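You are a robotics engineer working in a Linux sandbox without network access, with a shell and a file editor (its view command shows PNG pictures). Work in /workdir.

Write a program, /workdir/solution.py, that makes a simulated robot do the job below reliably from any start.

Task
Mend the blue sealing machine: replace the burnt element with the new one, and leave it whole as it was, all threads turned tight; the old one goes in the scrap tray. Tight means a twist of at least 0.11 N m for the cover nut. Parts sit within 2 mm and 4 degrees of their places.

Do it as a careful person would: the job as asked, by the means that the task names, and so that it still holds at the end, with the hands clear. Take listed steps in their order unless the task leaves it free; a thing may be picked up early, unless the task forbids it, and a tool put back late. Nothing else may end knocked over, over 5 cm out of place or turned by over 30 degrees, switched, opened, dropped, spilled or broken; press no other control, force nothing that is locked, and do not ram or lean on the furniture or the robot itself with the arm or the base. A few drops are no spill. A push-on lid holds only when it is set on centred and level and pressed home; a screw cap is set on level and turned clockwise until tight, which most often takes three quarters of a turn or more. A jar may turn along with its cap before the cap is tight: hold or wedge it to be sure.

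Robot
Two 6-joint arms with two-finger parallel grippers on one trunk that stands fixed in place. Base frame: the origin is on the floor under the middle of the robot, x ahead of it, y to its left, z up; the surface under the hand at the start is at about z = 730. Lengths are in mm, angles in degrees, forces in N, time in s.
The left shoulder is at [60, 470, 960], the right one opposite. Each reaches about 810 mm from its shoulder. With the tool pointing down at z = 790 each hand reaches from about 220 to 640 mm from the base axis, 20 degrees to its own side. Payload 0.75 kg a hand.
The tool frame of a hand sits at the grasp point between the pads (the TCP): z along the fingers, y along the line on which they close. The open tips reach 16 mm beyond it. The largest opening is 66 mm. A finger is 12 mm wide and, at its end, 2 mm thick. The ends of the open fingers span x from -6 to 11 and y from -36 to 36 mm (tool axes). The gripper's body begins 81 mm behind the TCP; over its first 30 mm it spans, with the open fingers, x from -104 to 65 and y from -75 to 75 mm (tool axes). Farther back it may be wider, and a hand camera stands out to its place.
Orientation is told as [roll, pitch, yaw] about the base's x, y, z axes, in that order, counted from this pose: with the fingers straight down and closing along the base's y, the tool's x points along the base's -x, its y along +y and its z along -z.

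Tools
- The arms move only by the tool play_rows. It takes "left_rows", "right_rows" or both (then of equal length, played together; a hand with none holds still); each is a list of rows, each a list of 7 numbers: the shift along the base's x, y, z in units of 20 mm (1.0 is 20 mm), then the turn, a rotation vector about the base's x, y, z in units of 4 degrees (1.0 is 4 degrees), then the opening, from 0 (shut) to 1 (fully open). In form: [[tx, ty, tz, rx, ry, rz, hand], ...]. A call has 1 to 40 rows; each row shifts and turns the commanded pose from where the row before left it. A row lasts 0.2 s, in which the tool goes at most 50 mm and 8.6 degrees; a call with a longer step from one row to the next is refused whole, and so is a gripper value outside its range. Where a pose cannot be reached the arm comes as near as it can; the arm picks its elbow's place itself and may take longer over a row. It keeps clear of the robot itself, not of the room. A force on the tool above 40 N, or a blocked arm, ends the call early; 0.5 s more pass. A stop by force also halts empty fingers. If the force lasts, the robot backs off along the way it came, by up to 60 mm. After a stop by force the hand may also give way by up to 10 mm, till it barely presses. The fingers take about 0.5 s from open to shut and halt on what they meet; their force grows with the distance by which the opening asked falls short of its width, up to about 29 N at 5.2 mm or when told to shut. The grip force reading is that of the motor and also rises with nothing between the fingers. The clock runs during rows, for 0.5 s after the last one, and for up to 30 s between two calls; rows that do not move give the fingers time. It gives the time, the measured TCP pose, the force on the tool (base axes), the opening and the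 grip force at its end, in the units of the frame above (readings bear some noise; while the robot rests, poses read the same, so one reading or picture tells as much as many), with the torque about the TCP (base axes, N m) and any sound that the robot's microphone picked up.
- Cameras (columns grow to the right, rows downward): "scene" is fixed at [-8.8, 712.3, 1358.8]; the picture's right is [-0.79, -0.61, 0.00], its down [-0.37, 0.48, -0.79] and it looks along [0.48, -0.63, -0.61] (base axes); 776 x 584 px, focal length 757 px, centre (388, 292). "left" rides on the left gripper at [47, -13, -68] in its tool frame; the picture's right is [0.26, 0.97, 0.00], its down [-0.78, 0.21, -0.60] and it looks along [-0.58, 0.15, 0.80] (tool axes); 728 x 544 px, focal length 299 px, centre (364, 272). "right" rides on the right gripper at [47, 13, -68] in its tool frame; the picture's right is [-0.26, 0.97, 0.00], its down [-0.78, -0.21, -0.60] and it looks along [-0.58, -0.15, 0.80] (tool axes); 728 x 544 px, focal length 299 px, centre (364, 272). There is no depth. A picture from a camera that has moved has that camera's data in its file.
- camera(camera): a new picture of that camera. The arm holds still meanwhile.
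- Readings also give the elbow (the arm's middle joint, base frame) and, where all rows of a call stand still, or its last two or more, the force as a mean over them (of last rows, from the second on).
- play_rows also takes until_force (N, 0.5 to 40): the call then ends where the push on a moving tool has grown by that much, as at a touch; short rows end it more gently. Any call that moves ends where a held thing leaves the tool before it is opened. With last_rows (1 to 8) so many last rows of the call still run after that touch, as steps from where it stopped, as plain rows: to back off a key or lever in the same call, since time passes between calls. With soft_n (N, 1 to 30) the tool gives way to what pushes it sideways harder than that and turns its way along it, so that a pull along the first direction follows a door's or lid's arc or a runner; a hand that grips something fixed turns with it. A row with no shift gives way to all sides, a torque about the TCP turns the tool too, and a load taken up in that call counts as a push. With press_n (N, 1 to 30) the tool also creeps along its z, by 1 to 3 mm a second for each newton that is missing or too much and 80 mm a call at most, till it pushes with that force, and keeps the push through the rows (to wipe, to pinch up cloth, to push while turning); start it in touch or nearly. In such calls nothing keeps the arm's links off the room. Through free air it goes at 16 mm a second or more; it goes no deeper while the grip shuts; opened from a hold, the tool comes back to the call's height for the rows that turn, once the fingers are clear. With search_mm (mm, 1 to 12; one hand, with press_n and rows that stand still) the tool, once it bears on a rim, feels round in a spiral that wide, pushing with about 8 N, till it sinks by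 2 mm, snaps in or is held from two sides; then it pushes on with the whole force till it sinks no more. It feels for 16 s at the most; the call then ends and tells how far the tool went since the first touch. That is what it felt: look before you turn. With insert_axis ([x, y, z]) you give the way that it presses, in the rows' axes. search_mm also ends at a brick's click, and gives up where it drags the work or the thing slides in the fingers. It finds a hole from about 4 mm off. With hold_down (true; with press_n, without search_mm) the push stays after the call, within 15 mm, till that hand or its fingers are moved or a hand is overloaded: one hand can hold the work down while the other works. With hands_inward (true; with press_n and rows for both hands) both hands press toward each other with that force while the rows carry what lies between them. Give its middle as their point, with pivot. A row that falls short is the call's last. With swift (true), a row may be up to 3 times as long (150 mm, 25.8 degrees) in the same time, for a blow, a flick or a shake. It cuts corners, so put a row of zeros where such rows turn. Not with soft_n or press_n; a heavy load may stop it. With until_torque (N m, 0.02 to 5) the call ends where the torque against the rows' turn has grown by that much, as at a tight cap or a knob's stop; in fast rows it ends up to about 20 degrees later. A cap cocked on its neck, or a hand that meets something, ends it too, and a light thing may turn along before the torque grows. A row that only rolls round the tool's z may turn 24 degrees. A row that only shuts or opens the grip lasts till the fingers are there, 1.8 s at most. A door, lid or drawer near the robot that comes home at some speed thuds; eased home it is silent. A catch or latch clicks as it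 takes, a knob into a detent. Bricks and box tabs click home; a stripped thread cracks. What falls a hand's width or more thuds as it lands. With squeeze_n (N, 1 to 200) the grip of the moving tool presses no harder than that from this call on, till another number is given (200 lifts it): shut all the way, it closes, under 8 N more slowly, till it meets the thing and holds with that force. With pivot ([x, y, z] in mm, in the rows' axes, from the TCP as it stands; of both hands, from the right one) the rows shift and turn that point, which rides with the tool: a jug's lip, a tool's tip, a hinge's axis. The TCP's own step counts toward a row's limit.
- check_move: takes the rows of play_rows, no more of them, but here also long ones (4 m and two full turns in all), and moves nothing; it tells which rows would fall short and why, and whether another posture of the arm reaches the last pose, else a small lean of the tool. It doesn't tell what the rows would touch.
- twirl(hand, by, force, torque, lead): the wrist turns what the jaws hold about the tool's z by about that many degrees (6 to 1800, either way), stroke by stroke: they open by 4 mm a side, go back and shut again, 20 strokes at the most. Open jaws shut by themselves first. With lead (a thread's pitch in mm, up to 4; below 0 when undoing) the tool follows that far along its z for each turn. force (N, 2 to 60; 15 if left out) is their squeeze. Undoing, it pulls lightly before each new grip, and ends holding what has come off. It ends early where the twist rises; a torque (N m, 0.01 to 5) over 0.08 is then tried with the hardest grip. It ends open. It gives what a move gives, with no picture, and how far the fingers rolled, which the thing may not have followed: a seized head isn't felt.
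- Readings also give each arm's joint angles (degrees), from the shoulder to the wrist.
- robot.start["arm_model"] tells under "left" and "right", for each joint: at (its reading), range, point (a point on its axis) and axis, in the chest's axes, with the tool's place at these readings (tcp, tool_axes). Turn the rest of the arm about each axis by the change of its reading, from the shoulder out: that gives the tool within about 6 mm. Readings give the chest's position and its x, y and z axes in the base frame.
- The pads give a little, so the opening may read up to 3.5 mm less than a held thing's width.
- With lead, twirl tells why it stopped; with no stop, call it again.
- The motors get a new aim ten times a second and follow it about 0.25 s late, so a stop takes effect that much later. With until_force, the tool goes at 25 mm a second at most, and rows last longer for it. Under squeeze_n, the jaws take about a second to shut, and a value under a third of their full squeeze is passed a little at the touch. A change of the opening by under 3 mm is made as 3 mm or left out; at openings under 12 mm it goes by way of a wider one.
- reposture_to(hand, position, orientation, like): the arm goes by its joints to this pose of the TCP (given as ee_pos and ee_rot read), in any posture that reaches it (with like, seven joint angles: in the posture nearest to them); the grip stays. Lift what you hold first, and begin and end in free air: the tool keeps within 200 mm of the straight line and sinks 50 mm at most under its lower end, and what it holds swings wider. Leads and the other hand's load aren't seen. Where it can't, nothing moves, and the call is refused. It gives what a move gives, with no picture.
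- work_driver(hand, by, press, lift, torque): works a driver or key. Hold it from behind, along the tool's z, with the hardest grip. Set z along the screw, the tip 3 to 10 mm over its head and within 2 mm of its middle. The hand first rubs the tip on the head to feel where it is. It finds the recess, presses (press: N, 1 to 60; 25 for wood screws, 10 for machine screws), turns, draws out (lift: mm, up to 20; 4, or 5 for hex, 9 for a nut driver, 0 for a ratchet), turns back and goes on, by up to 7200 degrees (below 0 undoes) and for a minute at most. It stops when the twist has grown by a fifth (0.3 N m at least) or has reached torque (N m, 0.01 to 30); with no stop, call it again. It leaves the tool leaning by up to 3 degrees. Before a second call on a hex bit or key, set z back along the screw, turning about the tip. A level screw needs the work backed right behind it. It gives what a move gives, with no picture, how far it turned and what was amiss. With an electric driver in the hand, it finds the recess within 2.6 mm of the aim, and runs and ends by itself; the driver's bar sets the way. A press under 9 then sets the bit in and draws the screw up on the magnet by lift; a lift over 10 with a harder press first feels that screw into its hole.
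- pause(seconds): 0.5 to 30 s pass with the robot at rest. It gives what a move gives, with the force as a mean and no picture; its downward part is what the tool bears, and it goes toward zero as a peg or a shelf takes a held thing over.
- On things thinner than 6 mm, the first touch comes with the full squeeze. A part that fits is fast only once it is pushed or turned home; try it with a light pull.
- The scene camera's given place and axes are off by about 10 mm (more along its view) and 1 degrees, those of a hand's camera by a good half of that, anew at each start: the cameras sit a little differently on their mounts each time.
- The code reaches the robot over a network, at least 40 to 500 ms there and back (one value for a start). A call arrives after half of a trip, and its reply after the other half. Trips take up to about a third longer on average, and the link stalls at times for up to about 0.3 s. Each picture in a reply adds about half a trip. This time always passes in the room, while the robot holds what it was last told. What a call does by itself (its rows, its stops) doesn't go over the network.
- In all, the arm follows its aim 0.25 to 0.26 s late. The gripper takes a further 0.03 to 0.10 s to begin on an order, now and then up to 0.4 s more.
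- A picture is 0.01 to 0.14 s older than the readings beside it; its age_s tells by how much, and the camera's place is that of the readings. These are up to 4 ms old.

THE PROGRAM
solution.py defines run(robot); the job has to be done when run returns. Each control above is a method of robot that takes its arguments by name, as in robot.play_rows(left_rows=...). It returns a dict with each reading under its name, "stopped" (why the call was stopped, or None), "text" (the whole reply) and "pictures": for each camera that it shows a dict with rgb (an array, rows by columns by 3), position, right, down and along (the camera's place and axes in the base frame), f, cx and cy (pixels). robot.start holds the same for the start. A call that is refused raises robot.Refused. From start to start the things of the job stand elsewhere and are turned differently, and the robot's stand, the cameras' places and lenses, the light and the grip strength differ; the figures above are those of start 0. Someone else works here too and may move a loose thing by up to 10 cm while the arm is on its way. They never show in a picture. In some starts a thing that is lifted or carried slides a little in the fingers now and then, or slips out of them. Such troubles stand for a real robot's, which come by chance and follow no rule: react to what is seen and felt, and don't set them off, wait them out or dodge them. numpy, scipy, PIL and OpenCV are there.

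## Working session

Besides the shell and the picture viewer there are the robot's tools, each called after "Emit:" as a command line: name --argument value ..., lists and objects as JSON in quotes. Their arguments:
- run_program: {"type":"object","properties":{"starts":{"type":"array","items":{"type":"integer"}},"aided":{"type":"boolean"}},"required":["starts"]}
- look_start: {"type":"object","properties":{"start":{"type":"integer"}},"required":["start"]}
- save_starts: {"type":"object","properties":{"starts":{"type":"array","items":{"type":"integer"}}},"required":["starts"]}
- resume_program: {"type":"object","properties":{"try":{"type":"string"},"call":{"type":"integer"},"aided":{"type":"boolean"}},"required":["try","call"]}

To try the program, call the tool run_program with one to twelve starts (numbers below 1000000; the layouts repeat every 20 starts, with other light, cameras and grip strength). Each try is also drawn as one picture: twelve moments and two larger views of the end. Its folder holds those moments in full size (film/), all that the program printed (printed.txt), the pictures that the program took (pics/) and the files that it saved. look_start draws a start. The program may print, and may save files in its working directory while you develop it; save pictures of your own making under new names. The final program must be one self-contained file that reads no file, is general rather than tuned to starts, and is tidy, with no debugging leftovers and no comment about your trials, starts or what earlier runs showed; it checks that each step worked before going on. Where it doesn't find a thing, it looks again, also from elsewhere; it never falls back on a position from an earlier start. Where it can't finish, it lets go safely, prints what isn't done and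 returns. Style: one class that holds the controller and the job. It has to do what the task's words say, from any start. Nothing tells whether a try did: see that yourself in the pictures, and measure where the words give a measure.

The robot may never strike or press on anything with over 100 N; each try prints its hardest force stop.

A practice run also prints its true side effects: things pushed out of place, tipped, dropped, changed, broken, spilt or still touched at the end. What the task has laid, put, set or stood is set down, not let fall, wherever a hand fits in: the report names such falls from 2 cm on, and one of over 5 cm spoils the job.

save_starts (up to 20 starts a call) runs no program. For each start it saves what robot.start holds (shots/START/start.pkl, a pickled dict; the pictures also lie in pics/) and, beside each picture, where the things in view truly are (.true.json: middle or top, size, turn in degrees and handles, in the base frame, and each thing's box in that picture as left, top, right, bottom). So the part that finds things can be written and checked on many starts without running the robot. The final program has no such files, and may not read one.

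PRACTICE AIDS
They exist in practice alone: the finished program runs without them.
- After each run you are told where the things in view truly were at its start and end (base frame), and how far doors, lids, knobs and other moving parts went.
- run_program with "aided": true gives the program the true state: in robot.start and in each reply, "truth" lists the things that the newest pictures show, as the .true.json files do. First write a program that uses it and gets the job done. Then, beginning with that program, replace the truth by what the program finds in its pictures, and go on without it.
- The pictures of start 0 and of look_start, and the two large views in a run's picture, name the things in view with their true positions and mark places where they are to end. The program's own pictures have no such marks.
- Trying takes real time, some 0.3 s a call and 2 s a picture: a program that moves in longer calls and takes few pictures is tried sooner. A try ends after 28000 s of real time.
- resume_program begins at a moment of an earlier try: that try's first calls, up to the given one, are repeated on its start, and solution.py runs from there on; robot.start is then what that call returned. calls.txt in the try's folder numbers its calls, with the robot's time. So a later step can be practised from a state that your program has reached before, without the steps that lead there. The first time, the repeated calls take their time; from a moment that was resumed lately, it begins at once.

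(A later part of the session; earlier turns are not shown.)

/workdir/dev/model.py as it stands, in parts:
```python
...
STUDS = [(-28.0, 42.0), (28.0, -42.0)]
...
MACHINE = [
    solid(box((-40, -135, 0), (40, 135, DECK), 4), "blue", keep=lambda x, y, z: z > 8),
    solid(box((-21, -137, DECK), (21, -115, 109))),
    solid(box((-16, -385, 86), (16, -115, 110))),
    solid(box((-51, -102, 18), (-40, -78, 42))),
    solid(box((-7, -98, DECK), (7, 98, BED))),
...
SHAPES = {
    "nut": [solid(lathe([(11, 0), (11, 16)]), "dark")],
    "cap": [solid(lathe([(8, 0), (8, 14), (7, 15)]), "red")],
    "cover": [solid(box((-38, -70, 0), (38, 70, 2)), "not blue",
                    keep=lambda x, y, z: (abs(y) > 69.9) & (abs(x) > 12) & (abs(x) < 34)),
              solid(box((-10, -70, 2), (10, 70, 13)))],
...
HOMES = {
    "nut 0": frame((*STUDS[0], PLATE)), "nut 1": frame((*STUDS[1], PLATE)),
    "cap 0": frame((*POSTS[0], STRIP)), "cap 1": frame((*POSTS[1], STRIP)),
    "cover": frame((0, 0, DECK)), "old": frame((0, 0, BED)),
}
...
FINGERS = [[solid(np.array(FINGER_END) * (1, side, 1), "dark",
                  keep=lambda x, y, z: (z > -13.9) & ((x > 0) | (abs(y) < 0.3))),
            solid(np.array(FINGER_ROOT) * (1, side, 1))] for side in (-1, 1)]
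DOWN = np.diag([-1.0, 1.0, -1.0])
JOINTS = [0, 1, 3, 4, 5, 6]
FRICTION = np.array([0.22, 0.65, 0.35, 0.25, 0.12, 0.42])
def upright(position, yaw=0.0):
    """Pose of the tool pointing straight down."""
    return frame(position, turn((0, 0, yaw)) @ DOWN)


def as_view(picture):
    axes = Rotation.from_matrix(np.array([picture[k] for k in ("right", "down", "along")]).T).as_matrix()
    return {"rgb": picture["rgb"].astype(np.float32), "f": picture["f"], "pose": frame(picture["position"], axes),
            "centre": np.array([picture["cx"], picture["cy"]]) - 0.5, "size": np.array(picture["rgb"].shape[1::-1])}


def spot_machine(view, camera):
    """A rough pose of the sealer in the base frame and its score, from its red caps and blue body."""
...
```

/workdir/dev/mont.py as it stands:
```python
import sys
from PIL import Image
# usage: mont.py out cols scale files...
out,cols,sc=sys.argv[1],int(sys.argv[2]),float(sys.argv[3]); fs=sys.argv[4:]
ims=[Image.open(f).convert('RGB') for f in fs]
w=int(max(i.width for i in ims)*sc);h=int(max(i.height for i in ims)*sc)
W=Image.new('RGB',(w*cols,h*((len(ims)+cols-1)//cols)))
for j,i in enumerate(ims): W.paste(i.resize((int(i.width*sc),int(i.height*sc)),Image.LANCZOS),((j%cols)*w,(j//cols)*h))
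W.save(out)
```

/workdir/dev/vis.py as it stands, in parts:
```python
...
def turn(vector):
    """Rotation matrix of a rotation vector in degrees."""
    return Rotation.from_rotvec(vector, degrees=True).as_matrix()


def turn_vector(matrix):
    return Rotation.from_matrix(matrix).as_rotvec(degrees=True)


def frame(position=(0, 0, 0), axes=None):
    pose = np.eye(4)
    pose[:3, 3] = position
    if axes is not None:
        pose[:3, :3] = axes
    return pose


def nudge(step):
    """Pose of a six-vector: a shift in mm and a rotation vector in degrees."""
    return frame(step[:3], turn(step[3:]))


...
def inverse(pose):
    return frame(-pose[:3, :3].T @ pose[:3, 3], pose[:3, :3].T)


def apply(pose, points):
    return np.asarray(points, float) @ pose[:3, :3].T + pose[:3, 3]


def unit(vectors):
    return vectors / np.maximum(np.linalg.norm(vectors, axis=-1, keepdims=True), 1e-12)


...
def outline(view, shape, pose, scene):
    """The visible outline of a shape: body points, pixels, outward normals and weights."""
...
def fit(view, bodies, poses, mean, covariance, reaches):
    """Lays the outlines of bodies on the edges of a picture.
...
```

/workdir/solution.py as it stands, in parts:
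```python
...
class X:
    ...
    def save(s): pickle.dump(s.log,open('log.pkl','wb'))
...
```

```bash
cd /workdir; cat > dev/job.py <<'EOF'


class Unfinished(Exception):
    pass


class Mender:
    def __init__(self, robot):
        self.robot = robot
        self.now = dict(robot.start)
        self.hand = "left"
        self.opening = 1.0
        self.parts = {name: pose.copy() for name, pose in HOMES.items()}
        self.held = None
        self.lag = np.zeros(6)
        self.base = np.eye(4)
        self.belief = np.zeros(18)
        self.doubt = np.diag(np.r_[[1.5, 1.5, 1.5, 3, 3, 3], [3.5, 3.5, 7, 0.4, 0.4, 0.4], [25, 25, 5, 0.3, 0.3, 5]] ** 2)
        self.looked_from = None

    # ---- the arm ----

    def use_hand(self, hand):
        self.hand = hand
        model = self.robot.start["arm_model"][hand]
        chest = np.array(self.robot.start["chest position"])
        self.rest = np.array(model["at"])[JOINTS]
        self.pivots = np.array(model["point"])[JOINTS] + chest
        self.axes = unit(np.array(model["axis"])[JOINTS])
        self.home = frame(model["tcp"] + chest, Rotation.from_matrix(np.array(model["tool_axes"]).T).as_matrix())
        side = 1 if hand == "left" else -1
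        self.mount = frame((47.5, -12.5 * side, -68),
                           Rotation.from_euler("ZYX", (90 - 14.85 * side, 0, -36.62), degrees=True).as_matrix())
        self.read_joints()

    def forward(self, angles):
        """The tool's pose in the base frame at these joint angles, and the joints' axes and pivots."""
        pose, axes, pivots = np.eye(4), [], []
        for axis, pivot, rotation in zip(self.axes, self.pivots, turn(self.axes * (angles - self.rest)[:, None])):
            axes.append(pose[:3, :3] @ axis)
            pivots.append(apply(pose, pivot))
            pose = pose @ frame(pivot - rotation @ pivot, rotation)
        return pose @ self.home, np.array(axes), np.array(pivots)

    def jacobian(self, angles):
        pose, axes, pivots = self.forward(angles)
        return np.vstack([np.radians(np.cross(axes, pose[:3, 3] - pivots).T), axes.T])

    def solve(self, pose, angles):
        for _ in range(30):
            change = np.linalg.solve(self.jacobian(angles), self.gap(self.forward(angles)[0], pose))
            angles = angles + change * min(1, 15 / max(np.abs(change).max(), 1e-9))
            if np.abs(change).max() < 1e-4:
                return angles
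        raise Unfinished("a pose is out of reach")

    @staticmethod
    def gap(start, end):
        return np.r_[end[:3, 3] - start[:3, 3], turn_vector(end[:3, :3] @ start[:3, :3].T)]

    def reading(self, hand):
        axes = Rotation.from_euler("xyz", self.now[hand + "_ee_rot"], degrees=True).as_matrix() @ DOWN
        return frame(self.now[hand + "_ee_pos"], axes)

    def read_joints(self):
        self.angles = self.solve(self.reading(self.hand), np.array(self.now[self.hand + "_joint angles"])[JOINTS])

    @property
    def width(self):
        return self.now[self.hand + "_width"]

    def tool(self, belief=None):
        """The true pose of the tool in the machine frame."""
        belief = self.belief if belief is None else belief
        return inverse(self.base @ nudge(belief[12:18])) @ self.forward(self.angles + belief[:6])[0]

    def camera_in_tool(self, belief):
        return self.mount @ nudge(belief[6:12])

    def angles_for(self, pose, near):
        """The joint readings at which the tool truly has this pose in the machine frame."""
        offsets = self.belief[:6]
        return self.solve(self.base @ nudge(self.belief[12:18]) @ pose, near + offsets) - offsets

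    def call(self, control, **arguments):
        reply = getattr(self.robot, control)(**arguments)
        self.now.update(reply)
        self.read_joints()
        return reply

    def play(self, steps, **options):
        rows = [[*map(float, step[:3] / 20), *map(float, step[3:] / 4), self.opening] for step in np.array(steps, float)]
        for first in range(0, len(rows), 40):
            reply = self.call("play_rows", **{self.hand + "_rows": rows[first:first + 40]}, **options)
            if reply["stopped"]:
                break
        return reply

    def follow(self, path, **options):
        """Drives the joints along a path, leading each one by its friction."""
        start, lag = self.angles, self.lag
        last, command = start, self.forward(start)[0]
        steps = []
        for angles in path:
            change = angles - last
            lag = lag + (np.sign(change) * FRICTION - lag) * np.minimum(np.abs(change) / 0.06, 1)
            pose = self.forward(angles + lag - self.lag)[0]
            steps.append(self.gap(command, pose))
            last, command = angles, pose
        reply = self.play(steps + [np.zeros(6)] * 2, **options)
        self.lag = np.clip(lag + path[-1] - self.angles, -FRICTION, FRICTION)
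        return reply

    def move(self, pose, pace=25.0, **options):
        """A straight move of the tool, at most pace mm a row."""
        start = self.tool()
        step = self.gap(start, pose)
        count = int(np.ceil(1.5 * max(np.linalg.norm(step[:3]) / pace, np.linalg.norm(step[3:]) / 6, 0.1)))
        path = [self.angles]
        for t in np.arange(1, count + 1) / count:
            part = step * t * t * (3 - 2 * t)
            path.append(self.angles_for(frame(start[:3, 3] + part[:3], turn(part[3:]) @ start[:3, :3]), path[-1]))
        return self.follow(path[1:], **options)

    def settle(self, pose, within=0.6, height=1.0, tries=8):
        for _ in range(tries):
            miss = self.gap(self.tool(), pose)
            if np.linalg.norm(miss[:2]) < within and abs(miss[2]) < height and np.abs(miss[3:]).max() < within:
                return True
            self.move(pose)
        return False

    def grip(self, width, **options):
        self.opening = float(np.clip(width / 66, 0, 1))
        return self.play([np.zeros(6)] * 3, **options)

    # ---- seeing ----

    def picture(self, camera):
        return as_view(self.robot.camera(camera=camera)["pictures"][camera])

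    def look(self, name=None, doubt=(3, 3, 0.3, 0.3, 0.3, 3), reaches=(8, 5, 3, 3), view=None):
        """Corrects the belief about arm, camera and sealer, and the pose of one part, from a hand picture."""
        view = view or self.picture(self.hand)
        names = list(self.parts)
        jaws = [frame((0, side * self.width / 2, 0)) for side in (-1, 1)]

        def poses(x):
            from_tool = inverse(self.camera_in_tool(x))
            from_machine = from_tool @ inverse(self.tool(x))
            placed = [from_machine] + [from_tool @ jaw for jaw in jaws]
            for other in names:
                pose = (from_tool if other == self.held else from_machine) @ self.parts[other]
                placed.append(pose @ nudge(x[18:]) if other == name else pose)
            return placed

        moved = 0 if self.looked_from is None else np.abs(self.angles - self.looked_from)[:5].max()
        self.looked_from = self.angles
        covariance = np.diag(np.r_[[0.02 + 0.012 * moved] * 6, np.full(12, 0.003), doubt] ** 2)
        covariance[:18, :18] += self.doubt
        bodies = [MACHINE, *FINGERS] + [self.shapes(other, other == name) for other in names]
        x, covariance, found = fit(view, bodies, poses, np.r_[self.belief, np.zeros(6)], covariance, reaches)
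        self.debug(view, bodies, poses(x), found, x, covariance, name)
        self.belief, self.doubt = x[:18], covariance[:18, :18]
        if name:
            self.parts[name] = self.parts[name] @ nudge(x[18:])
        return found

    def shapes(self, name, wanted):
        body = SHAPES[name.split()[0]]
        at_home = name != self.held and name in HOMES and np.abs(self.parts[name] - HOMES[name]).max() < 1
        return body if wanted or at_home else [{**shape, "colour": None} for shape in body]

    def debug(self, *arguments):
        pass

    def calibrate(self):
        view = self.picture("scene")
        score, self.base = spot_machine(view, view["pose"])
        hand, other = ("left", "right") if self.base[1, 3] > 0 else ("right", "left")
        self.use_hand(other)
        self.move(inverse(self.base) @ upright((330, 470 if other == "left" else -470, 1040)), 30)
        self.use_hand(hand)
        self.lag = np.zeros(6)
        self.move(upright((10, 0, 210)), 30)
        view = self.picture(hand)
        score, seen = spot_machine(view, view["pose"])
        self.base = frame(seen[:3, 3], self.base[:3, :3])
        self.look(view=view, reaches=(30, 24, 16, 10, 6, 4, 3))
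        for y, z, yaw, width in ((0, 150, 0, 66), (-20, 150, 80, 30), (0, 150, 0, 20), (20, 150, -80, 45), (0, 130, -30, 66)):
            self.opening = width / 66
            self.move(upright((0, y, z), yaw))
            self.look(reaches=(16, 10, 6, 4, 3, 3))
EOF
cat > dev/debug.py <<'EOF'


import pickle as _pickle
from PIL import Image as _Image
np.set_printoptions(precision=2, suppress=True, linewidth=200)


class Dev(Mender):
    shots = 0
    verbose = True

    def truth(self, name):
        return [(t["centre"], t["yaw"], t["tilt"]) for t in self.now.get("truth", []) if name in t["name"] and "centre" in t]

    def say(self, tag=""):
        h, n = self.hand, self.now
        tool = self.tool()
        print(f"{tag} t={n['t']} p={tool[:3, 3]} r={turn_vector(tool[:3, :3] @ DOWN.T)} F={n[h + '_contact_force']} M={n[h + '_moment']} w={self.width} g={n[h + '_gripper_force']} {n['stopped'] or ''}")

    def extra(self):
        skip = ("t:", "left_", "right_", "chest", "left joints", "right joints")
        return " | ".join(l for l in self.now["text"].split("\n") if not l.startswith(skip))

    def picture(self, camera):
        reply = self.robot.camera(camera=camera)
        if "truth" in reply:
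            self.now["truth"] = reply["truth"]
        return as_view(reply["pictures"][camera])

    def debug(self, view, bodies, placed, found, x, covariance, name):
        Dev.shots += 1
        before = self.tool()
        change = self.gap(before, self.tool(x))
        if self.verbose:
            print(f"look {Dev.shots} {name} found={' '.join('%d:%.2f' % tuple(f) for f in found)} dtool={change} part={x[18:]}")
        image = cv2.resize(view["rgb"], None, fx=2, fy=2, interpolation=cv2.INTER_CUBIC).clip(0, 255).astype(np.uint8)
        scene = [(s, p) for b, p in zip(bodies, placed) for s in b]
        for shape, pose in scene:
            if shape["colour"]:
                for p in outline(view, shape, pose, scene)[1]:
                    cv2.circle(image, tuple(np.rint((p * 2 + .5) * 16).astype(int)), 10, (0, 255, 0), -1, cv2.LINE_AA, 4)
        _Image.fromarray(image).save(f"look{Dev.shots:03d}.jpg", quality=88)
        state = {k: v for k, v in self.__dict__.items() if k not in ("robot", "now")}
        state["now"] = {k: v for k, v in self.now.items() if k != "pictures"}
        _pickle.dump({"view": {**view, "rgb": view["rgb"].astype(np.uint8)}, "state": state, "x": x, "name": name, "placed": placed},
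                     open(f"look{Dev.shots:03d}.pkl", "wb"))
EOF
cat > dev/build.sh <<'EOF'
#!/bin/bash
# build.sh main.py : solution.py = library + debug wrapper + main
cd /workdir; cat dev/vis.py dev/model.py dev/job.py dev/debug.py $1 > solution.py; python3 -m py_compile solution.py
EOF
chmod +x dev/build.sh
cat > dev/m1.py <<'EOF'
def run(robot):
    m=Dev(robot); m.calibrate(); print(m.belief, np.sqrt(np.diag(m.doubt)))
    x,y=STUDS[0]
    m.opening=30/66
    m.move(upright((x,y,110),0)); m.look(); m.say()
    for i in range(5): m.move(upright((x,y,98),0)); m.say('settle')
    m.look()
    m.move(upright((x,y,84),0),5); m.say()
    m.settle(upright((x,y,84),0)); m.say(); m.look()
    m.grip(0,squeeze_n=15); m.say('grip'); m.look()
    for i in range(4):
        m.call('twirl',hand=m.hand,by=-360,lead=-1.0,force=20); m.say('twirl'); print(m.now['text'] if i==0 else m.extra()); m.look(); print(m.truth('nut'))
        if m.width<24: break
EOF
dev/build.sh dev/m1.py
```

```text
(no output)
```

Emit:
run_program --starts '[0]' --aided true

```text
start 0: the program ran to its end; ended at 183 s after 31 calls; force stops 0; side effects: none; picture: runs/004_start0/film.png
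truly, at the start (base frame, mm): new element middle [265.0, 300.0, 756.0], turned -90.0 degrees; non-stick cover middle [380.0, 190.0, 803.0], turned -90.0 degrees; terminal cap middle [380.0, 278.0, 815.0], turned -90.0 degrees; terminal cap middle [380.0, 102.0, 815.0], turned -90.0 degrees; cover nut middle [352.0, 232.0, 807.0], turned -90.0 degrees; cover nut middle [408.0, 148.0, 807.0], turned -90.0 degrees; burnt element middle [380.0, 190.0, 805.0], turned -90.0 degrees; scrap tray top [260.0, 20.0, 744.0], turned -90.0 degrees; blue sealing machine middle [376.0, 190.0, 794.0], turned -90.0 degrees; sealer repair work board middle [305.0, 170.0, 742.0], turned -90.0 degrees; sealing machine arm middle [380.0, -62.0, 843.0], turned to 178.0 degrees (shut 0.0, open 178.0)
truly, at the end (base frame, mm): new element middle [265.0, 300.0, 756.0], turned -90.0 degrees; non-stick cover middle [380.0, 190.0, 803.0], turned -90.0 degrees; terminal cap middle [380.0, 278.0, 815.0], turned -90.0 degrees; terminal cap middle [380.0, 102.0, 815.0], turned -90.0 degrees; cover nut middle [352.0, 232.0, 808.0], turned 40.0 degrees; cover nut middle [408.0, 148.0, 807.0], turned -90.0 degrees; burnt element middle [380.0, 190.0, 805.0], turned -90.0 degrees; blue sealing machine middle [375.0, 190.0, 794.0], turned -90.0 degrees; sealer repair work board middle [305.0, 170.0, 742.0], turned -90.0 degrees; scrap tray middle [260.0, 20.0, 751.0], turned -90.0 degrees; sealer repair leaflet middle [647.0, 193.0, 863.0], turned -79.0 degrees; sealing machine arm middle [380.0, -62.0, 843.0], turned to 178.0 degrees (shut 0.0, open 178.0)
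truly, parts that move: sealing machine arm turns from 0 (shut) to 178 (open) degrees: 178 at the start, 178 to 178 on the way, 178 at the end
 w=30.0 g=0.1 
settle t=38.8 p=[-28.25  41.44  98.05] r=[-0.21  0.07 -0.05] F=[-2.8, 2.4, 2.4] M=[0.04, 0.13, 0.07] w=30.0 g=0.1 
look 8 None found=44:0.54 38:0.47 47:0.54 56:0.35 0:0.00 0:0.00 7:0.82 26:0.99 0:0.00 dtool=[-0.24 -0.52  0.31 -0.03 -0.07 -0.05] part=[0. 0. 0. 0. 0. 0.]
 t=41.1 p=[-28.84  42.13  82.22] r=[ 0.24  0.21 -0.17] F=[-0.8, 1.4, 2.5] M=[0.04, 0.04, -0.07] w=30.0 g=0.0 
 t=42.4 p=[-27.99  41.63  83.07] r=[-0.06 -0.14  0.41] F=[3.7, -3.3, -4.2] M=[-0.07, -0.09, -0.1] w=30.0 g=0.0 
look 9 None found=45:0.40 38:0.50 47:0.54 59:0.35 0:0.00 0:0.00 0:0.00 10:0.94 0:0.00 dtool=[-0.43  0.01 -0.35  0.06  0.03 -0.06] part=[0. 0. 0. 0. 0. 0.]
grip t=44.4 p=[-29.46  42.21  82.63] r=[-0.01  0.18  0.57] F=[4.3, -4.0, -0.6] M=[0.15, 0.14, 0.03] w=21.1 g=13.8 
look 10 None found=41:0.42 32:0.34 40:0.32 45:0.23 0:0.00 0:0.00 0:0.00 10:0.98 0:0.00 dtool=[ 0.06 -0.04  0.1  -0.01 -0.04 -0.04] part=[0. 0. 0. 0. 0. 0.]
twirl t=136.1 p=[-28.78  39.69  85.69] r=[  0.41   1.66 138.11] F=[-0.6, -1.7, -0.2] M=[-0.02, -0.11, 0.11] w=65.5 g=0.1 
t: 136.1
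left_ee_pos: [351.4, 225.7, 827.7]
left_ee_rot: [5.0, 2.8, 142.8]
left_contact_force: [-0.6, -1.7, -0.2]
left_mean force: [-0.37, -0.6, -0.41]
left_moment: [-0.02, -0.11, 0.11]
left_width: 65.5
left_gripper_force: 0.1
left_joint angles: [37.4, 17.6, 0.0, 114.5, 7.0, 45.2, 175.2]
left_elbow: [176.8, 380.0, 1227.9]
right_ee_pos: [327.2, -471.1, 1043.6]
right_ee_rot: [0.2, -0.2, -0.3]
right_contact_force: [0.6, 0.6, -0.2]
right_mean force: [0.09, -0.1, -0.02]
right_moment: [0.01, -0.01, 0.01]
right_width: 65.9
right_gripper_force: 0.0
right_joint angles: [-0.3, -17.4, 0.0, 111.3, 0.2, 85.9, -0.1]
right_elbow: [27.0, -469.9, 1263.9]
chest position: [0.0, -0.0, 960.0]
chest axes: [[1.0, 0.0, 0.0], [0.0, 1.0, 0.0], [0.0, 0.0, 1.0]]
fingers rolled: -112.0
strokes: 5
look 11 None found=91:0.76 48:0.71 48:0.78 58:0.45 0:0.00 0:0.00 0:0.00 26:0.49 0:0.00 dtool=[ 0.29  0.59  0.19 -0.16 -0.21 -0.02] part=[0. 0. 0. 0. 0. 0.]
[([352.0, 232.0, 808.0], 21.0, 0), ([408.0, 148.0, 807.0], -90.0, 0)]
twirl t=183.0 p=[-17.37  35.22  87.44] r=[  0.16   5.86 142.6 ] F=[1.3, -0.1, 0.6] M=[-0.01, 0.13, -0.01] w=0.0 g=16.5 the grip shut on nothing
fingers rolled: 0.0 | strokes: 0 | stopped: the grip shut on nothing
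look 12 None found=108:0.98 29:0.01 21:0.05 0:0.00 16:0.18 8:0.91 0:0.00 25:0.67 0:0.00 dtool=[ 3.07 -2.1  -0.03 -0.3  -0.18  0.06] part=[0. 0. 0. 0. 0. 0.]
[([352.0, 232.0, 808.0], 40.0, 0), ([408.0, 148.0, 807.0], -90.0, 0)]
```

```bash
cd /workdir; R=runs/004_start0; head -22 $R/printed.txt | cut -c1-260; cat $R/calls.txt | tail -14; python3 dev/mont.py /tmp/a.png 2 0.5 $R/look00{2,7,9}.jpg $R/look01{0,1,2}.jpg
```

```text
look 1 None found=138:0.68 48:1.00 48:0.76 38:0.62 35:0.68 26:0.98 34:0.92 41:0.86 0:0.00 dtool=[ -3.2  -16.25   0.21   5.33  -1.31  -2.47] part=[0. 0. 0. 0. 0. 0.]
look 2 None found=94:0.90 48:0.85 48:0.76 47:0.66 31:0.60 33:0.97 40:0.91 43:0.98 0:0.00 dtool=[-0.18 -0.26  0.07  0.1   0.09  0.2 ] part=[0. 0. 0. 0. 0. 0.]
look 3 None found=145:0.44 38:0.86 47:0.84 17:0.65 47:0.63 24:1.00 7:0.11 41:0.42 0:0.00 dtool=[ 0.35 -1.21  0.38 -0.16 -0.21 -0.2 ] part=[0. 0. 0. 0. 0. 0.]
look 4 None found=116:0.92 32:0.45 46:0.82 46:0.63 28:0.51 32:0.91 40:0.90 42:0.98 0:0.00 dtool=[ 0.03  1.01 -0.56  0.16  0.02  0.06] part=[0. 0. 0. 0. 0. 0.]
look 5 None found=94:0.49 45:0.75 47:0.92 47:0.54 33:0.67 20:0.54 24:1.00 39:0.67 0:0.00 dtool=[ 1.26  0.9   0.37 -0.06 -0.08  0.09] part=[0. 0. 0. 0. 0. 0.]
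look 6 None found=110:0.91 48:1.00 48:0.76 51:0.76 42:0.58 44:0.85 0:0.00 40:1.00 0:0.00 dtool=[-0.73  0.08 -0.21 -0.06  0.1  -0.09] part=[0. 0. 0. 0. 0. 0.]
[-0.73  1.46 -0.46 -5.22  1.15  0.05  1.57  0.08 -0.58 -0.36 -0.18 -0.5  16.71 34.68 -7.65 -0.11 -0.31  1.7 ] [1.18 0.67 0.79 0.3  0.53 0.67 0.14 0.09 0.1  0.06 0.08 0.03 6.01 7.28 3.27 0.27 0.27 1.38]
look 7 None found=45:0.71 38:0.16 47:0.57 54:0.26 0:0.00 0:0.00 22:0.90 30:1.00 0:0.00 dtool=[ 0.53  0.29 -1.28  0.09  0.05  0.11] part=[0. 0. 0. 0. 0. 0.]
 t=32.2 p=[-26.75  39.3  110.69] r=[ 0.6  -0.66  0.9 ] F=[5.9, -5.4, -2.6] M=[0.02, 0.1, -0.07] w=30.0 g=0.1 
settle t=33.8 p=[-27.58  43.85  98.6 ] r=[ 0.3  -0.09  0.66] F=[-0.9, -0.4, 3.1] M=[0.15, 0.08, 0.02] w=30.0 g=0.1 
settle t=35.1 p=[-28.05  41.84  96.23] r=[-0.22  0.17  0.14] F=[-3.3, 1.6, 1.5] M=[0.09, 0.05, 0.06] w=30.0 g=0.1 
settle t=36.3 p=[-28.11  42.89  97.77] r=[0.3  0.15 0.16] F=[2.1, -0.5, -4.0] M=[-0.04, 0.12, -0.1] w=30.0 g=0.1 
settle t=37.5 p=[-28.85  41.58  98.25] r=[-0.21  0.25  0.16] F=[7.0, -3.7, -2.6] M=[0.13, 0.07, 0.05] w=30.0 g=0.1 
settle t=38.8 p=[-28.25  41.44  98.05] r=[-0.21  0.07 -0.05] F=[-2.8, 2.4, 2.4] M=[0.04, 0.13, 0.07] w=30.0 g=0.1 
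look 8 None found=44:0.54 38:0.47 47:0.54 56:0.35 0:0.00 0:0.00 7:0.82 26:0.99 0:0.00 dtool=[-0.24 -0.52  0.31 -0.03 -0.07 -0.05] part=[0. 0. 0. 0. 0. 0.]
 t=41.1 p=[-28.84  42.13  82.22] r=[ 0.24  0.21 -0.17] F=[-0.8, 1.4, 2.5] M=[0.04, 0.04, -0.07] w=30.0 g=0.0 
 t=42.4 p=[-27.99  41.63  83.07] r=[-0.06 -0.14  0.41] F=[3.7, -3.3, -4.2] M=[-0.07, -0.09, -0.1] w=30.0 g=0.0 
look 9 None found=45:0.40 38:0.50 47:0.54 59:0.35 0:0.00 0:0.00 0:0.00 10:0.94 0:0.00 dtool=[-0.43  0.01 -0.35  0.06  0.03 -0.06] part=[0. 0. 0. 0. 0. 0.]
grip t=44.4 p=[-29.46  42.21  82.63] r=[-0.01  0.18  0.57] F=[4.3, -4.0, -0.6] M=[0.15, 0.14, 0.03] w=21.1 g=13.8 
look 10 None found=41:0.42 32:0.34 40:0.32 45:0.23 0:0.00 0:0.00 0:0.00 10:0.98 0:0.00 dtool=[ 0.06 -0.04  0.1  -0.01 -0.04 -0.04] part=[0. 0. 0. 0. 0. 0.]
twirl t=136.1 p=[-28.78  39.69  85.69] r=[  0.41   1.66 138.11] F=[-0.6, -1.7, -0.2] M=[-0.02, -0.11, 0.11] w=65.5 g=0.1 
t: 136.1
18 35.1 s play_rows
19 36.3 s play_rows
20 37.5 s play_rows
21 38.8 s play_rows
22 38.9 s camera
23 41.1 s play_rows
24 42.4 s play_rows
25 42.5 s camera
26 44.4 s play_rows
27 44.5 s camera
28 136.1 s twirl
29 136.2 s camera
30 183.0 s twirl
31 183.3 s camera
```

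View /tmp/a.png

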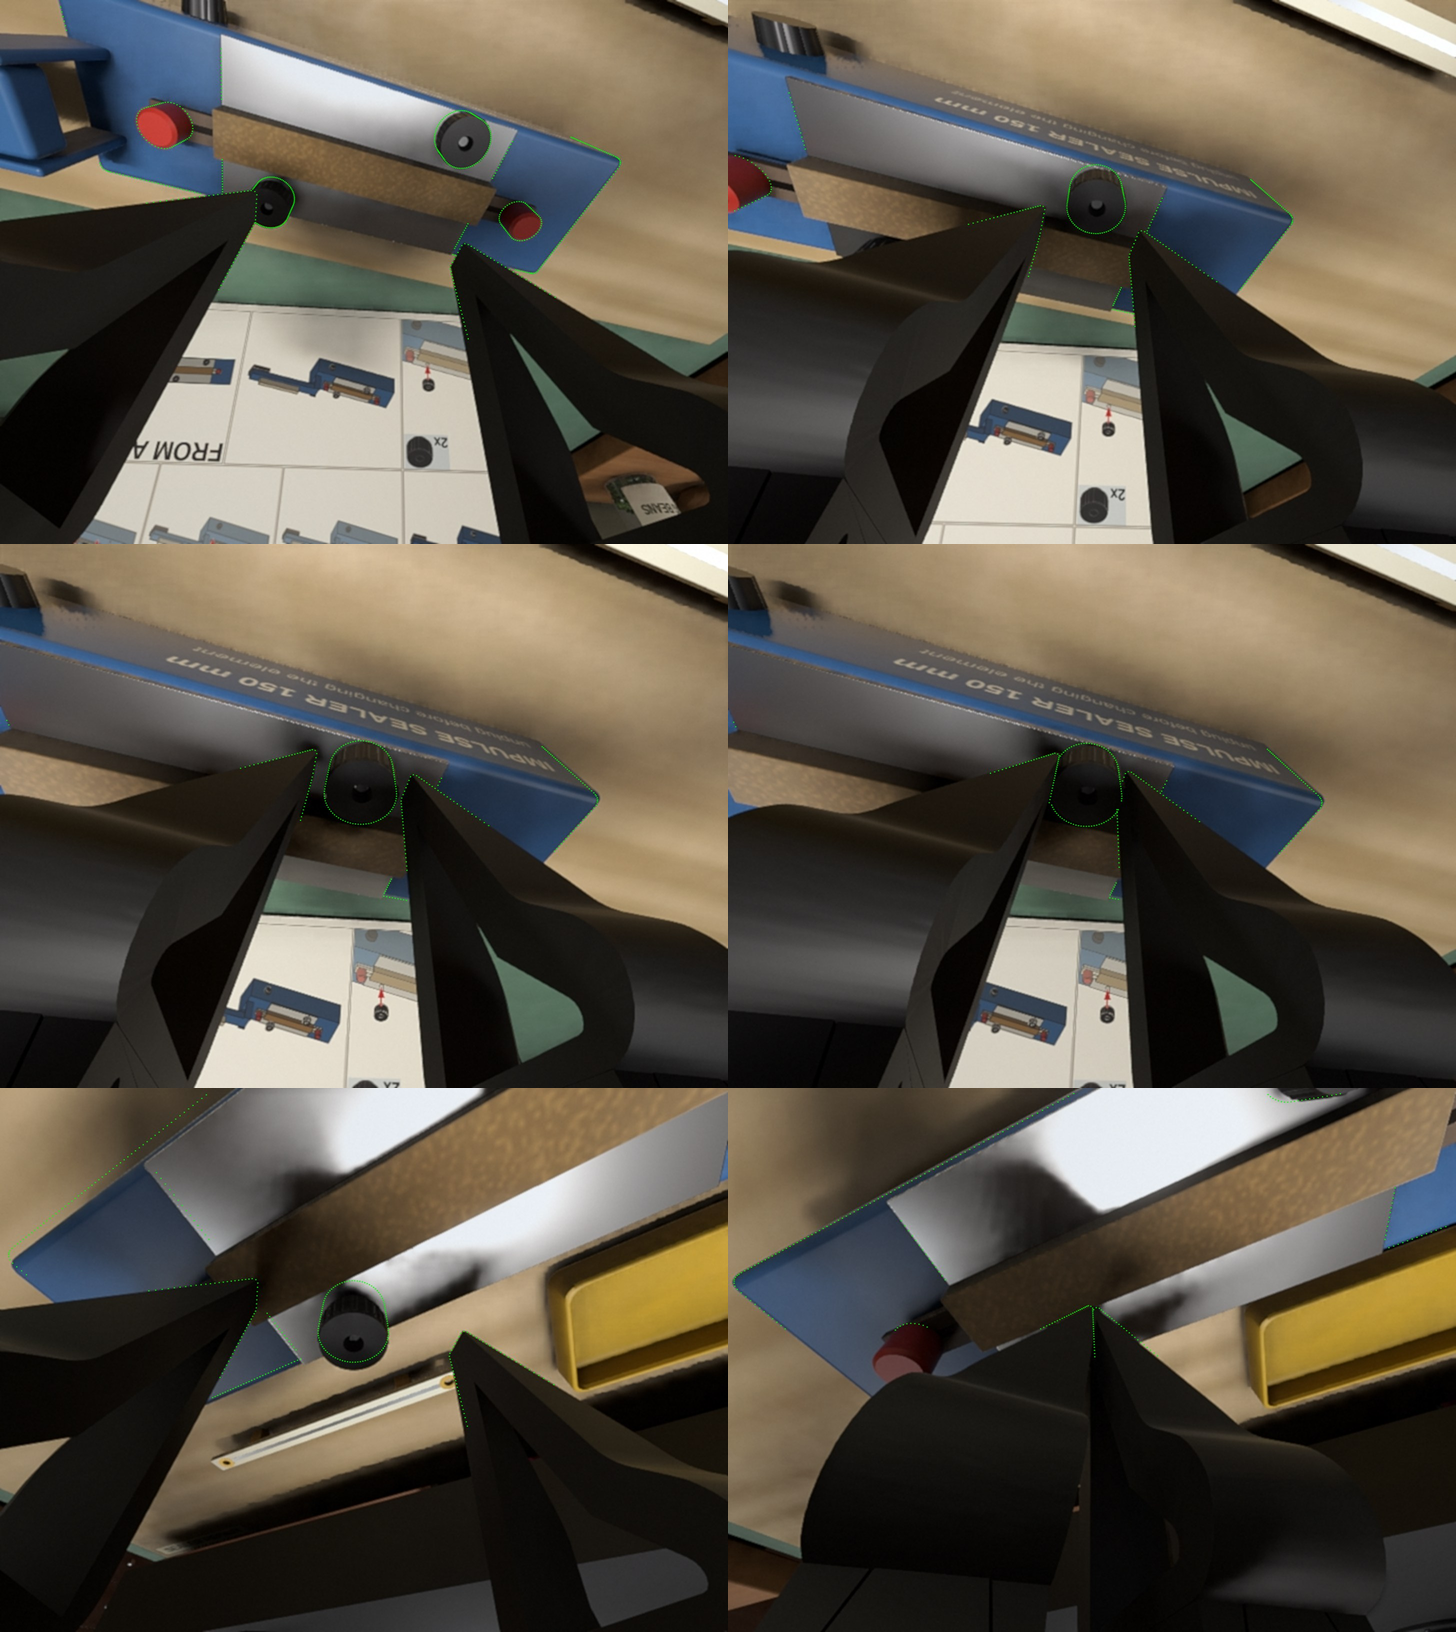

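```bash
cd /workdir; cat > dev/m1.py <<'EOF'
def run(robot):
    m=Dev(robot); m.calibrate(); m.verbose=False
    x,y=STUDS[0]
    z=84
    for stroke in range(4):
        m.opening=32/66
        m.move(upright((x,y,110),0)); m.move(upright((x,y,110),-160))
        m.settle(upright((x,y,104),-160)); m.look('nut 0',(.1,.1,3,.1,.1,.1)); z=m.parts['nut 0'][2,3]+25; print('nut z',z-25,m.truth('nut'))
        m.move(upright((x,y,z),-160),5); m.settle(upright((x,y,z),-160),.7); m.say()
        m.grip(0,squeeze_n=200); m.say('grip')
        for i in range(6):
            R=m.reading(m.hand)[:3,2]
            m.play([np.r_[0,0,0.06,-R*7.5]]*6+[np.zeros(6)]); m.say('turn'); m.picture(m.hand); print('   ',m.extra(),m.truth('nut'))
        m.play([np.r_[0,0,2,0,0,0]]*6+[np.zeros(6)]*2); m.say('pull'); m.picture(m.hand); print('   ',m.extra(),m.truth('nut'))
        if m.tool()[2,3]>z+10: break
        m.play([np.r_[0,0,-2,0,0,0]]*6+[np.zeros(6)]*2); m.say('back')
        m.grip(30); m.move(frame((0,0,25))@m.tool())
    m.move(frame((0,0,25))@m.tool()); m.picture(m.hand)
EOF
dev/build.sh dev/m1.py
```

```text
(no output)
```

Emit:
run_program --starts '[0]' --aided true

```text
start 0: the program ran to its end; ended at 186 s after 113 calls; force stops 4, the hardest at 41 N; side effects: none; picture: runs/005_start0/film.png
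truly, at the start (base frame, mm): new element middle [265.0, 300.0, 756.0], turned -90.0 degrees; non-stick cover middle [380.0, 190.0, 803.0], turned -90.0 degrees; terminal cap middle [380.0, 278.0, 815.0], turned -90.0 degrees; terminal cap middle [380.0, 102.0, 815.0], turned -90.0 degrees; cover nut middle [352.0, 232.0, 807.0], turned -90.0 degrees; cover nut middle [408.0, 148.0, 807.0], turned -90.0 degrees; burnt element middle [380.0, 190.0, 805.0], turned -90.0 degrees; scrap tray top [260.0, 20.0, 744.0], turned -90.0 degrees; blue sealing machine middle [376.0, 190.0, 794.0], turned -90.0 degrees; sealer repair work board middle [305.0, 170.0, 742.0], turned -90.0 degrees; sealing machine arm middle [380.0, -62.0, 843.0], turned to 178.0 degrees (shut 0.0, open 178.0)
truly, at the end (base frame, mm): new element middle [265.0, 300.0, 756.0], turned -90.0 degrees; non-stick cover middle [378.0, 197.0, 803.0], turned -91.0 degrees; terminal cap middle [380.0, 285.0, 815.0], turned -91.0 degrees; terminal cap middle [377.0, 109.0, 815.0], turned -91.0 degrees; cover nut middle [351.0, 240.0, 809.0], turned 55.0 degrees; burnt element middle [378.0, 197.0, 805.0], turned -91.0 degrees; blue sealing machine middle [374.0, 198.0, 794.0], turned -91.0 degrees; sealer repair work board middle [305.0, 170.0, 742.0], turned -90.0 degrees; scrap tray middle [260.0, 20.0, 751.0], turned -90.0 degrees; sealing machine arm middle [375.0, -55.0, 843.0], turned to 178.0 degrees (shut 0.0, open 178.0); sealer repair leaflet middle [647.0, 193.0, 863.0], turned -79.0 degrees
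truly, parts that move: sealing machine arm turns from 0 (shut) to 178 (open) degrees: 178 at the start, 178 to 178 on the way, 178 at the end
, 49.0, 1), ([406.0, 152.0, 808.0], -89.0, 1)]
turn t=125.0 p=[-29.59  44.1   86.22] r=[  3.83  -8.64 110.04] F=[-3.9, 1.5, -9.3] M=[-0.39, 0.21, -0.05] w=20.7 g=29.5 
     [([348.0, 237.0, 810.0], 94.0, 0), ([405.0, 154.0, 808.0], -90.0, 0)]
pull t=127.4 p=[-29.92  44.89  89.37] r=[  4.71  -9.05 110.07] F=[1.4, -3.8, -16.3] M=[-0.35, 0.03, -0.03] w=20.7 g=28.9 
     [([348.0, 238.0, 813.0], 95.0, 1), ([404.0, 154.0, 810.0], -90.0, 1)]
back t=129.9 p=[-26.95  45.37  88.68] r=[  4.06  -8.99 110.36] F=[-1.5, 2.5, -4.2] M=[-0.19, 0.44, -0.01] w=20.7 g=29.1 
nut z 57.00912359501511 [([351.0, 240.0, 809.0], 95.0, 0), ([406.0, 155.0, 807.0], -91.0, 0)]
 t=166.5 p=[-22.02  43.76  93.78] r=[   1.4    -0.99 -159.94] F=[-4.9, 7.0, 22.2] M=[0.72, 0.38, -0.17] w=31.9 g=3.4 
grip t=168.0 p=[-20.96  47.    93.99] r=[   1.11   -0.61 -158.93] F=[-4.3, 9.1, 24.4] M=[0.41, 0.4, -0.18] w=0.0 g=22.7 
turn t=170.0 p=[-19.91  46.05  93.74] r=[   1.26   -1.12 -113.91] F=[-5.6, 7.9, 20.3] M=[0.2, 0.19, -0.18] w=0.0 g=22.7 
    stops so far: 4, the hardest at 41 N [([351.0, 240.0, 809.0], 86.0, 0), ([406.0, 155.0, 807.0], -91.0, 0)]
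turn t=172.3 p=[-17.92  46.41  94.1 ] r=[  1.16  -1.92 -69.08] F=[-1.4, 7.9, 19.2] M=[0.39, 0.32, -0.21] w=0.0 g=22.6 
    stops so far: 4, the hardest at 41 N [([351.0, 240.0, 809.0], 95.0, 0), ([406.0, 155.0, 807.0], -91.0, 0)]
turn t=174.5 p=[-14.28  48.38  94.32] r=[  0.51  -2.84 -24.37] F=[4.1, 5.5, 16.1] M=[0.45, 0.26, -0.33] w=0.0 g=22.9 
    stops so far: 4, the hardest at 41 N [([351.0, 240.0, 809.0], 95.0, 0), ([406.0, 155.0, 807.0], -91.0, 0)]
turn t=176.7 p=[-14.65  50.31  94.49] r=[-0.95 -2.95 21.24] F=[0.7, 9.0, 14.0] M=[0.12, 0.04, -0.27] w=0.0 g=22.9 
    stops so far: 4, the hardest at 41 N [([351.0, 240.0, 809.0], 81.0, 0), ([406.0, 155.0, 807.0], -91.0, 0)]
turn t=179.0 p=[-17.3   51.69  94.17] r=[-2.26 -2.69 66.43] F=[-1.3, 10.1, 21.4] M=[0.19, 0.33, -0.26] w=0.0 g=22.7 
    stops so far: 4, the hardest at 41 N [([351.0, 240.0, 809.0], 78.0, 0), ([406.0, 155.0, 807.0], -91.0, 0)]
turn t=181.2 p=[-18.48  45.87  94.14] r=[ -4.37  -2.15 110.66] F=[-1.5, 7.5, 14.0] M=[0.24, 0.14, -0.17] w=0.0 g=22.2 
    stops so far: 4, the hardest at 41 N [([351.0, 240.0, 809.0], 55.0, 0), ([406.0, 155.0, 807.0], -91.0, 0)]
pull t=183.6 p=[-26.94  42.98  94.84] r=[ -2.6   -2.01 110.29] F=[0.7, 0.7, -2.5] M=[-0.04, -0.13, -0.16] w=0.0 g=23.1 
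    stops so far: 4, the hardest at 41 N [([351.0, 240.0, 809.0], 55.0, 0), ([406.0, 155.0, 807.0], -91.0, 0)]
```

```bash
cd /workdir; R=$(ls -d runs/*|tail -1); tail -n +7 $R/printed.txt | cut -c1-200
```

```text
nut z 59.21797815792927 [([352.0, 232.0, 807.0], -90.0, 0), ([408.0, 148.0, 807.0], -90.0, 0)]
 t=59.7 p=[-27.52  41.71  84.19] r=[   0.09    0.22 -160.12] F=[-1.7, -0.2, 1.6] M=[-0.01, 0.06, 0.12] w=32.1 g=0.1 
grip t=61.1 p=[-27.69  42.23  84.22] r=[   0.07    0.36 -160.11] F=[-4.1, 2.0, 1.5] M=[-0.34, -0.28, 0.03] w=20.4 g=29.1 
turn t=63.2 p=[-27.46  41.67  84.3 ] r=[   0.71    0.27 -115.42] F=[1.9, -1.8, 2.4] M=[0.07, 0.22, -0.12] w=20.4 g=29.0 
     [([352.0, 232.0, 808.0], -45.0, 0), ([408.0, 148.0, 807.0], -90.0, 0)]
turn t=65.5 p=[-27.14  41.65  84.47] r=[  1.05  -0.02 -70.68] F=[-1.8, 0.9, -2.1] M=[-0.32, -0.05, -0.05] w=20.4 g=28.8 
     [([352.0, 232.0, 808.0], 0.0, 0), ([408.0, 148.0, 807.0], -90.0, 0)]
turn t=67.7 p=[-26.78  41.85  84.6 ] r=[  1.1   -0.42 -25.18] F=[0.0, 1.3, -0.5] M=[-0.43, -0.08, -0.05] w=20.4 g=28.7 
     [([352.0, 232.0, 808.0], 45.0, 0), ([408.0, 148.0, 807.0], -90.0, 0)]
turn t=69.9 p=[-26.73  42.25  84.79] r=[ 1.39 -0.64 19.5 ] F=[-2.5, 1.1, -3.9] M=[-0.44, -0.32, -0.09] w=20.4 g=28.4 
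     [([352.0, 232.0, 808.0], 90.0, 0), ([408.0, 148.0, 807.0], -90.0, 0)]
turn t=72.2 p=[-27.25  42.62  84.9 ] r=[ 1.61 -1.35 64.71] F=[-1.2, -0.5, -1.3] M=[-0.17, -0.01, -0.07] w=20.4 g=28.6 
     [([352.0, 232.0, 808.0], 135.0, 0), ([408.0, 148.0, 807.0], -90.0, 0)]
turn t=74.4 p=[-27.87  42.43  85.08] r=[  1.32  -2.87 109.59] F=[0.1, 0.1, -1.9] M=[-0.35, 0.12, -0.07] w=20.4 g=29.0 
     [([352.0, 232.0, 808.0], -180.0, 0), ([408.0, 148.0, 807.0], -90.0, 0)]
pull t=76.8 p=[-32.59  45.34  86.14] r=[  3.28  -3.16 109.54] F=[0.0, -3.4, -15.7] M=[-0.29, -0.22, -0.13] w=20.4 g=29.2 
     [([347.0, 235.0, 808.0], -180.0, 0), ([404.0, 152.0, 808.0], -89.0, 0)]
back t=79.3 p=[-31.16  45.55  85.2 ] r=[  2.96  -3.2  109.62] F=[-2.7, 2.2, 5.5] M=[0.18, 0.38, -0.03] w=20.4 g=29.1 
nut z 57.34700193861954 [([348.0, 236.0, 808.0], -180.0, 0), ([405.0, 152.0, 807.0], -89.0, 0)]
 t=110.3 p=[-28.09  41.84  82.1 ] r=[   0.16    0.04 -160.07] F=[4.5, -3.7, -2.2] M=[0.01, 0.09, -0.05] w=30.4 g=0.2 
grip t=111.7 p=[-29.14  45.15  82.01] r=[  -0.1     0.71 -159.87] F=[2.8, -1.8, -0.3] M=[0.08, 0.14, -0.11] w=20.6 g=28.8 
turn t=113.7 p=[-29.76  45.22  82.14] r=[   1.68    1.15 -114.77] F=[-2.8, 1.4, -4.0] M=[-0.19, -0.09, -0.04] w=20.6 g=29.2 
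     [([348.0, 235.0, 808.0], -134.0, 0), ([405.0, 152.0, 807.0], -89.0, 0)]
turn t=116.0 p=[-30.54  44.9   83.  ] r=[  2.77   1.01 -70.03] F=[-2.9, 1.3, -3.7] M=[-0.19, 0.11, -0.01] w=20.6 g=29.5 
     [([348.0, 235.0, 809.0], -90.0, 0), ([405.0, 152.0, 808.0], -89.0, 0)]
turn t=118.2 p=[-30.8   43.86  84.34] r=[  4.19  -0.3  -25.07] F=[-5.8, 2.1, -8.5] M=[-0.48, 0.06, -0.05] w=20.9 g=28.9 
     [([348.0, 235.0, 810.0], -44.0, 1), ([405.0, 152.0, 808.0], -89.0, 0)]
turn t=120.5 p=[-28.93  43.4   85.92] r=[ 5.04 -2.28 19.69] F=[-5.5, 1.8, -9.8] M=[-0.37, -0.25, -0.13] w=20.9 g=29.1 
     [([349.0, 235.0, 811.0], 3.0, 1), ([406.0, 152.0, 808.0], -90.0, 1)]
turn t=122.8 p=[-28.87  43.16  86.25] r=[ 5.03 -5.24 64.79] F=[-4.5, 1.9, -10.8] M=[-0.39, -0.13, -0.06] w=20.6 g=29.0 
     [([349.0, 236.0, 811.0], 49.0, 1), ([406.0, 152.0, 808.0], -89.0, 1)]
turn t=125.0 p=[-29.59  44.1   86.22] r=[  3.83  -8.64 110.04] F=[-3.9, 1.5, -9.3] M=[-0.39, 0.21, -0.05] w=20.7 g=29.5 
     [([348.0, 237.0, 810.0], 94.0, 0), ([405.0, 154.0, 808.0], -90.0, 0)]
pull t=127.4 p=[-29.92  44.89  89.37] r=[  4.71  -9.05 110.07] F=[1.4, -3.8, -16.3] M=[-0.35, 0.03, -0.03] w=20.7 g=28.9 
     [([348.0, 238.0, 813.0], 95.0, 1), ([404.0, 154.0, 810.0], -90.0, 1)]
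back t=129.9 p=[-26.95  45.37  88.68] r=[  4.06  -8.99 110.36] F=[-1.5, 2.5, -4.2] M=[-0.19, 0.44, -0.01] w=20.7 g=29.1 
nut z 57.00912359501511 [([351.0, 240.0, 809.0], 95.0, 0), ([406.0, 155.0, 807.0], -91.0, 0)]
 t=166.5 p=[-22.02  43.76  93.78] r=[   1.4    -0.99 -159.94] F=[-4.9, 7.0, 22.2] M=[0.72, 0.38, -0.17] w=31.9 g=3.4 
grip t=168.0 p=[-20.96  47.    93.99] r=[   1.11   -0.61 -158.93] F=[-4.3, 9.1, 24.4] M=[0.41, 0.4, -0.18] w=0.0 g=22.7 
turn t=170.0 p=[-19.91  46.05  93.74] r=[   1.26   -1.12 -113.91] F=[-5.6, 7.9, 20.3] M=[0.2, 0.19, -0.18] w=0.0 g=22.7 
    stops so far: 4, the hardest at 41 N [([351.0, 240.0, 809.0], 86.0, 0), ([406.0, 155.0, 807.0], -91.0, 0)]
turn t=172.3 p=[-17.92  46.41  94.1 ] r=[  1.16  -1.92 -69.08] F=[-1.4, 7.9, 19.2] M=[0.39, 0.32, -0.21] w=0.0 g=22.6 
    stops so far: 4, the hardest at 41 N [([351.0, 240.0, 809.0], 95.0, 0), ([406.0, 155.0, 807.0], -91.0, 0)]
turn t=174.5 p=[-14.28  48.38  94.32] r=[  0.51  -2.84 -24.37] F=[4.1, 5.5, 16.1] M=[0.45, 0.26, -0.33] w=0.0 g=22.9 
    stops so far: 4, the hardest at 41 N [([351.0, 240.0, 809.0], 95.0, 0), ([406.0, 155.0, 807.0], -91.0, 0)]
turn t=176.7 p=[-14.65  50.31  94.49] r=[-0.95 -2.95 21.24] F=[0.7, 9.0, 14.0] M=[0.12, 0.04, -0.27] w=0.0 g=22.9 
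    stops so far: 4, the hardest at 41 N [([351.0, 240.0, 809.0], 81.0, 0), ([406.0, 155.0, 807.0], -91.0, 0)]
turn t=179.0 p=[-17.3   51.69  94.17] r=[-2.26 -2.69 66.43] F=[-1.3, 10.1, 21.4] M=[0.19, 0.33, -0.26] w=0.0 g=22.7 
    stops so far: 4, the hardest at 41 N [([351.0, 240.0, 809.0], 78.0, 0), ([406.0, 155.0, 807.0], -91.0, 0)]
turn t=181.2 p=[-18.48  45.87  94.14] r=[ -4.37  -2.15 110.66] F=[-1.5, 7.5, 14.0] M=[0.24, 0.14, -0.17] w=0.0 g=22.2 
    stops so far: 4, the hardest at 41 N [([351.0, 240.0, 809.0], 55.0, 0), ([406.0, 155.0, 807.0], -91.0, 0)]
pull t=183.6 p=[-26.94  42.98  94.84] r=[ -2.6   -2.01 110.29] F=[0.7, 0.7, -2.5] M=[-0.04, -0.13, -0.16] w=0.0 g=23.1 
    stops so far: 4, the hardest at 41 N [([351.0, 240.0, 809.0], 55.0, 0), ([406.0, 155.0, 807.0], -91.0, 0)]
```

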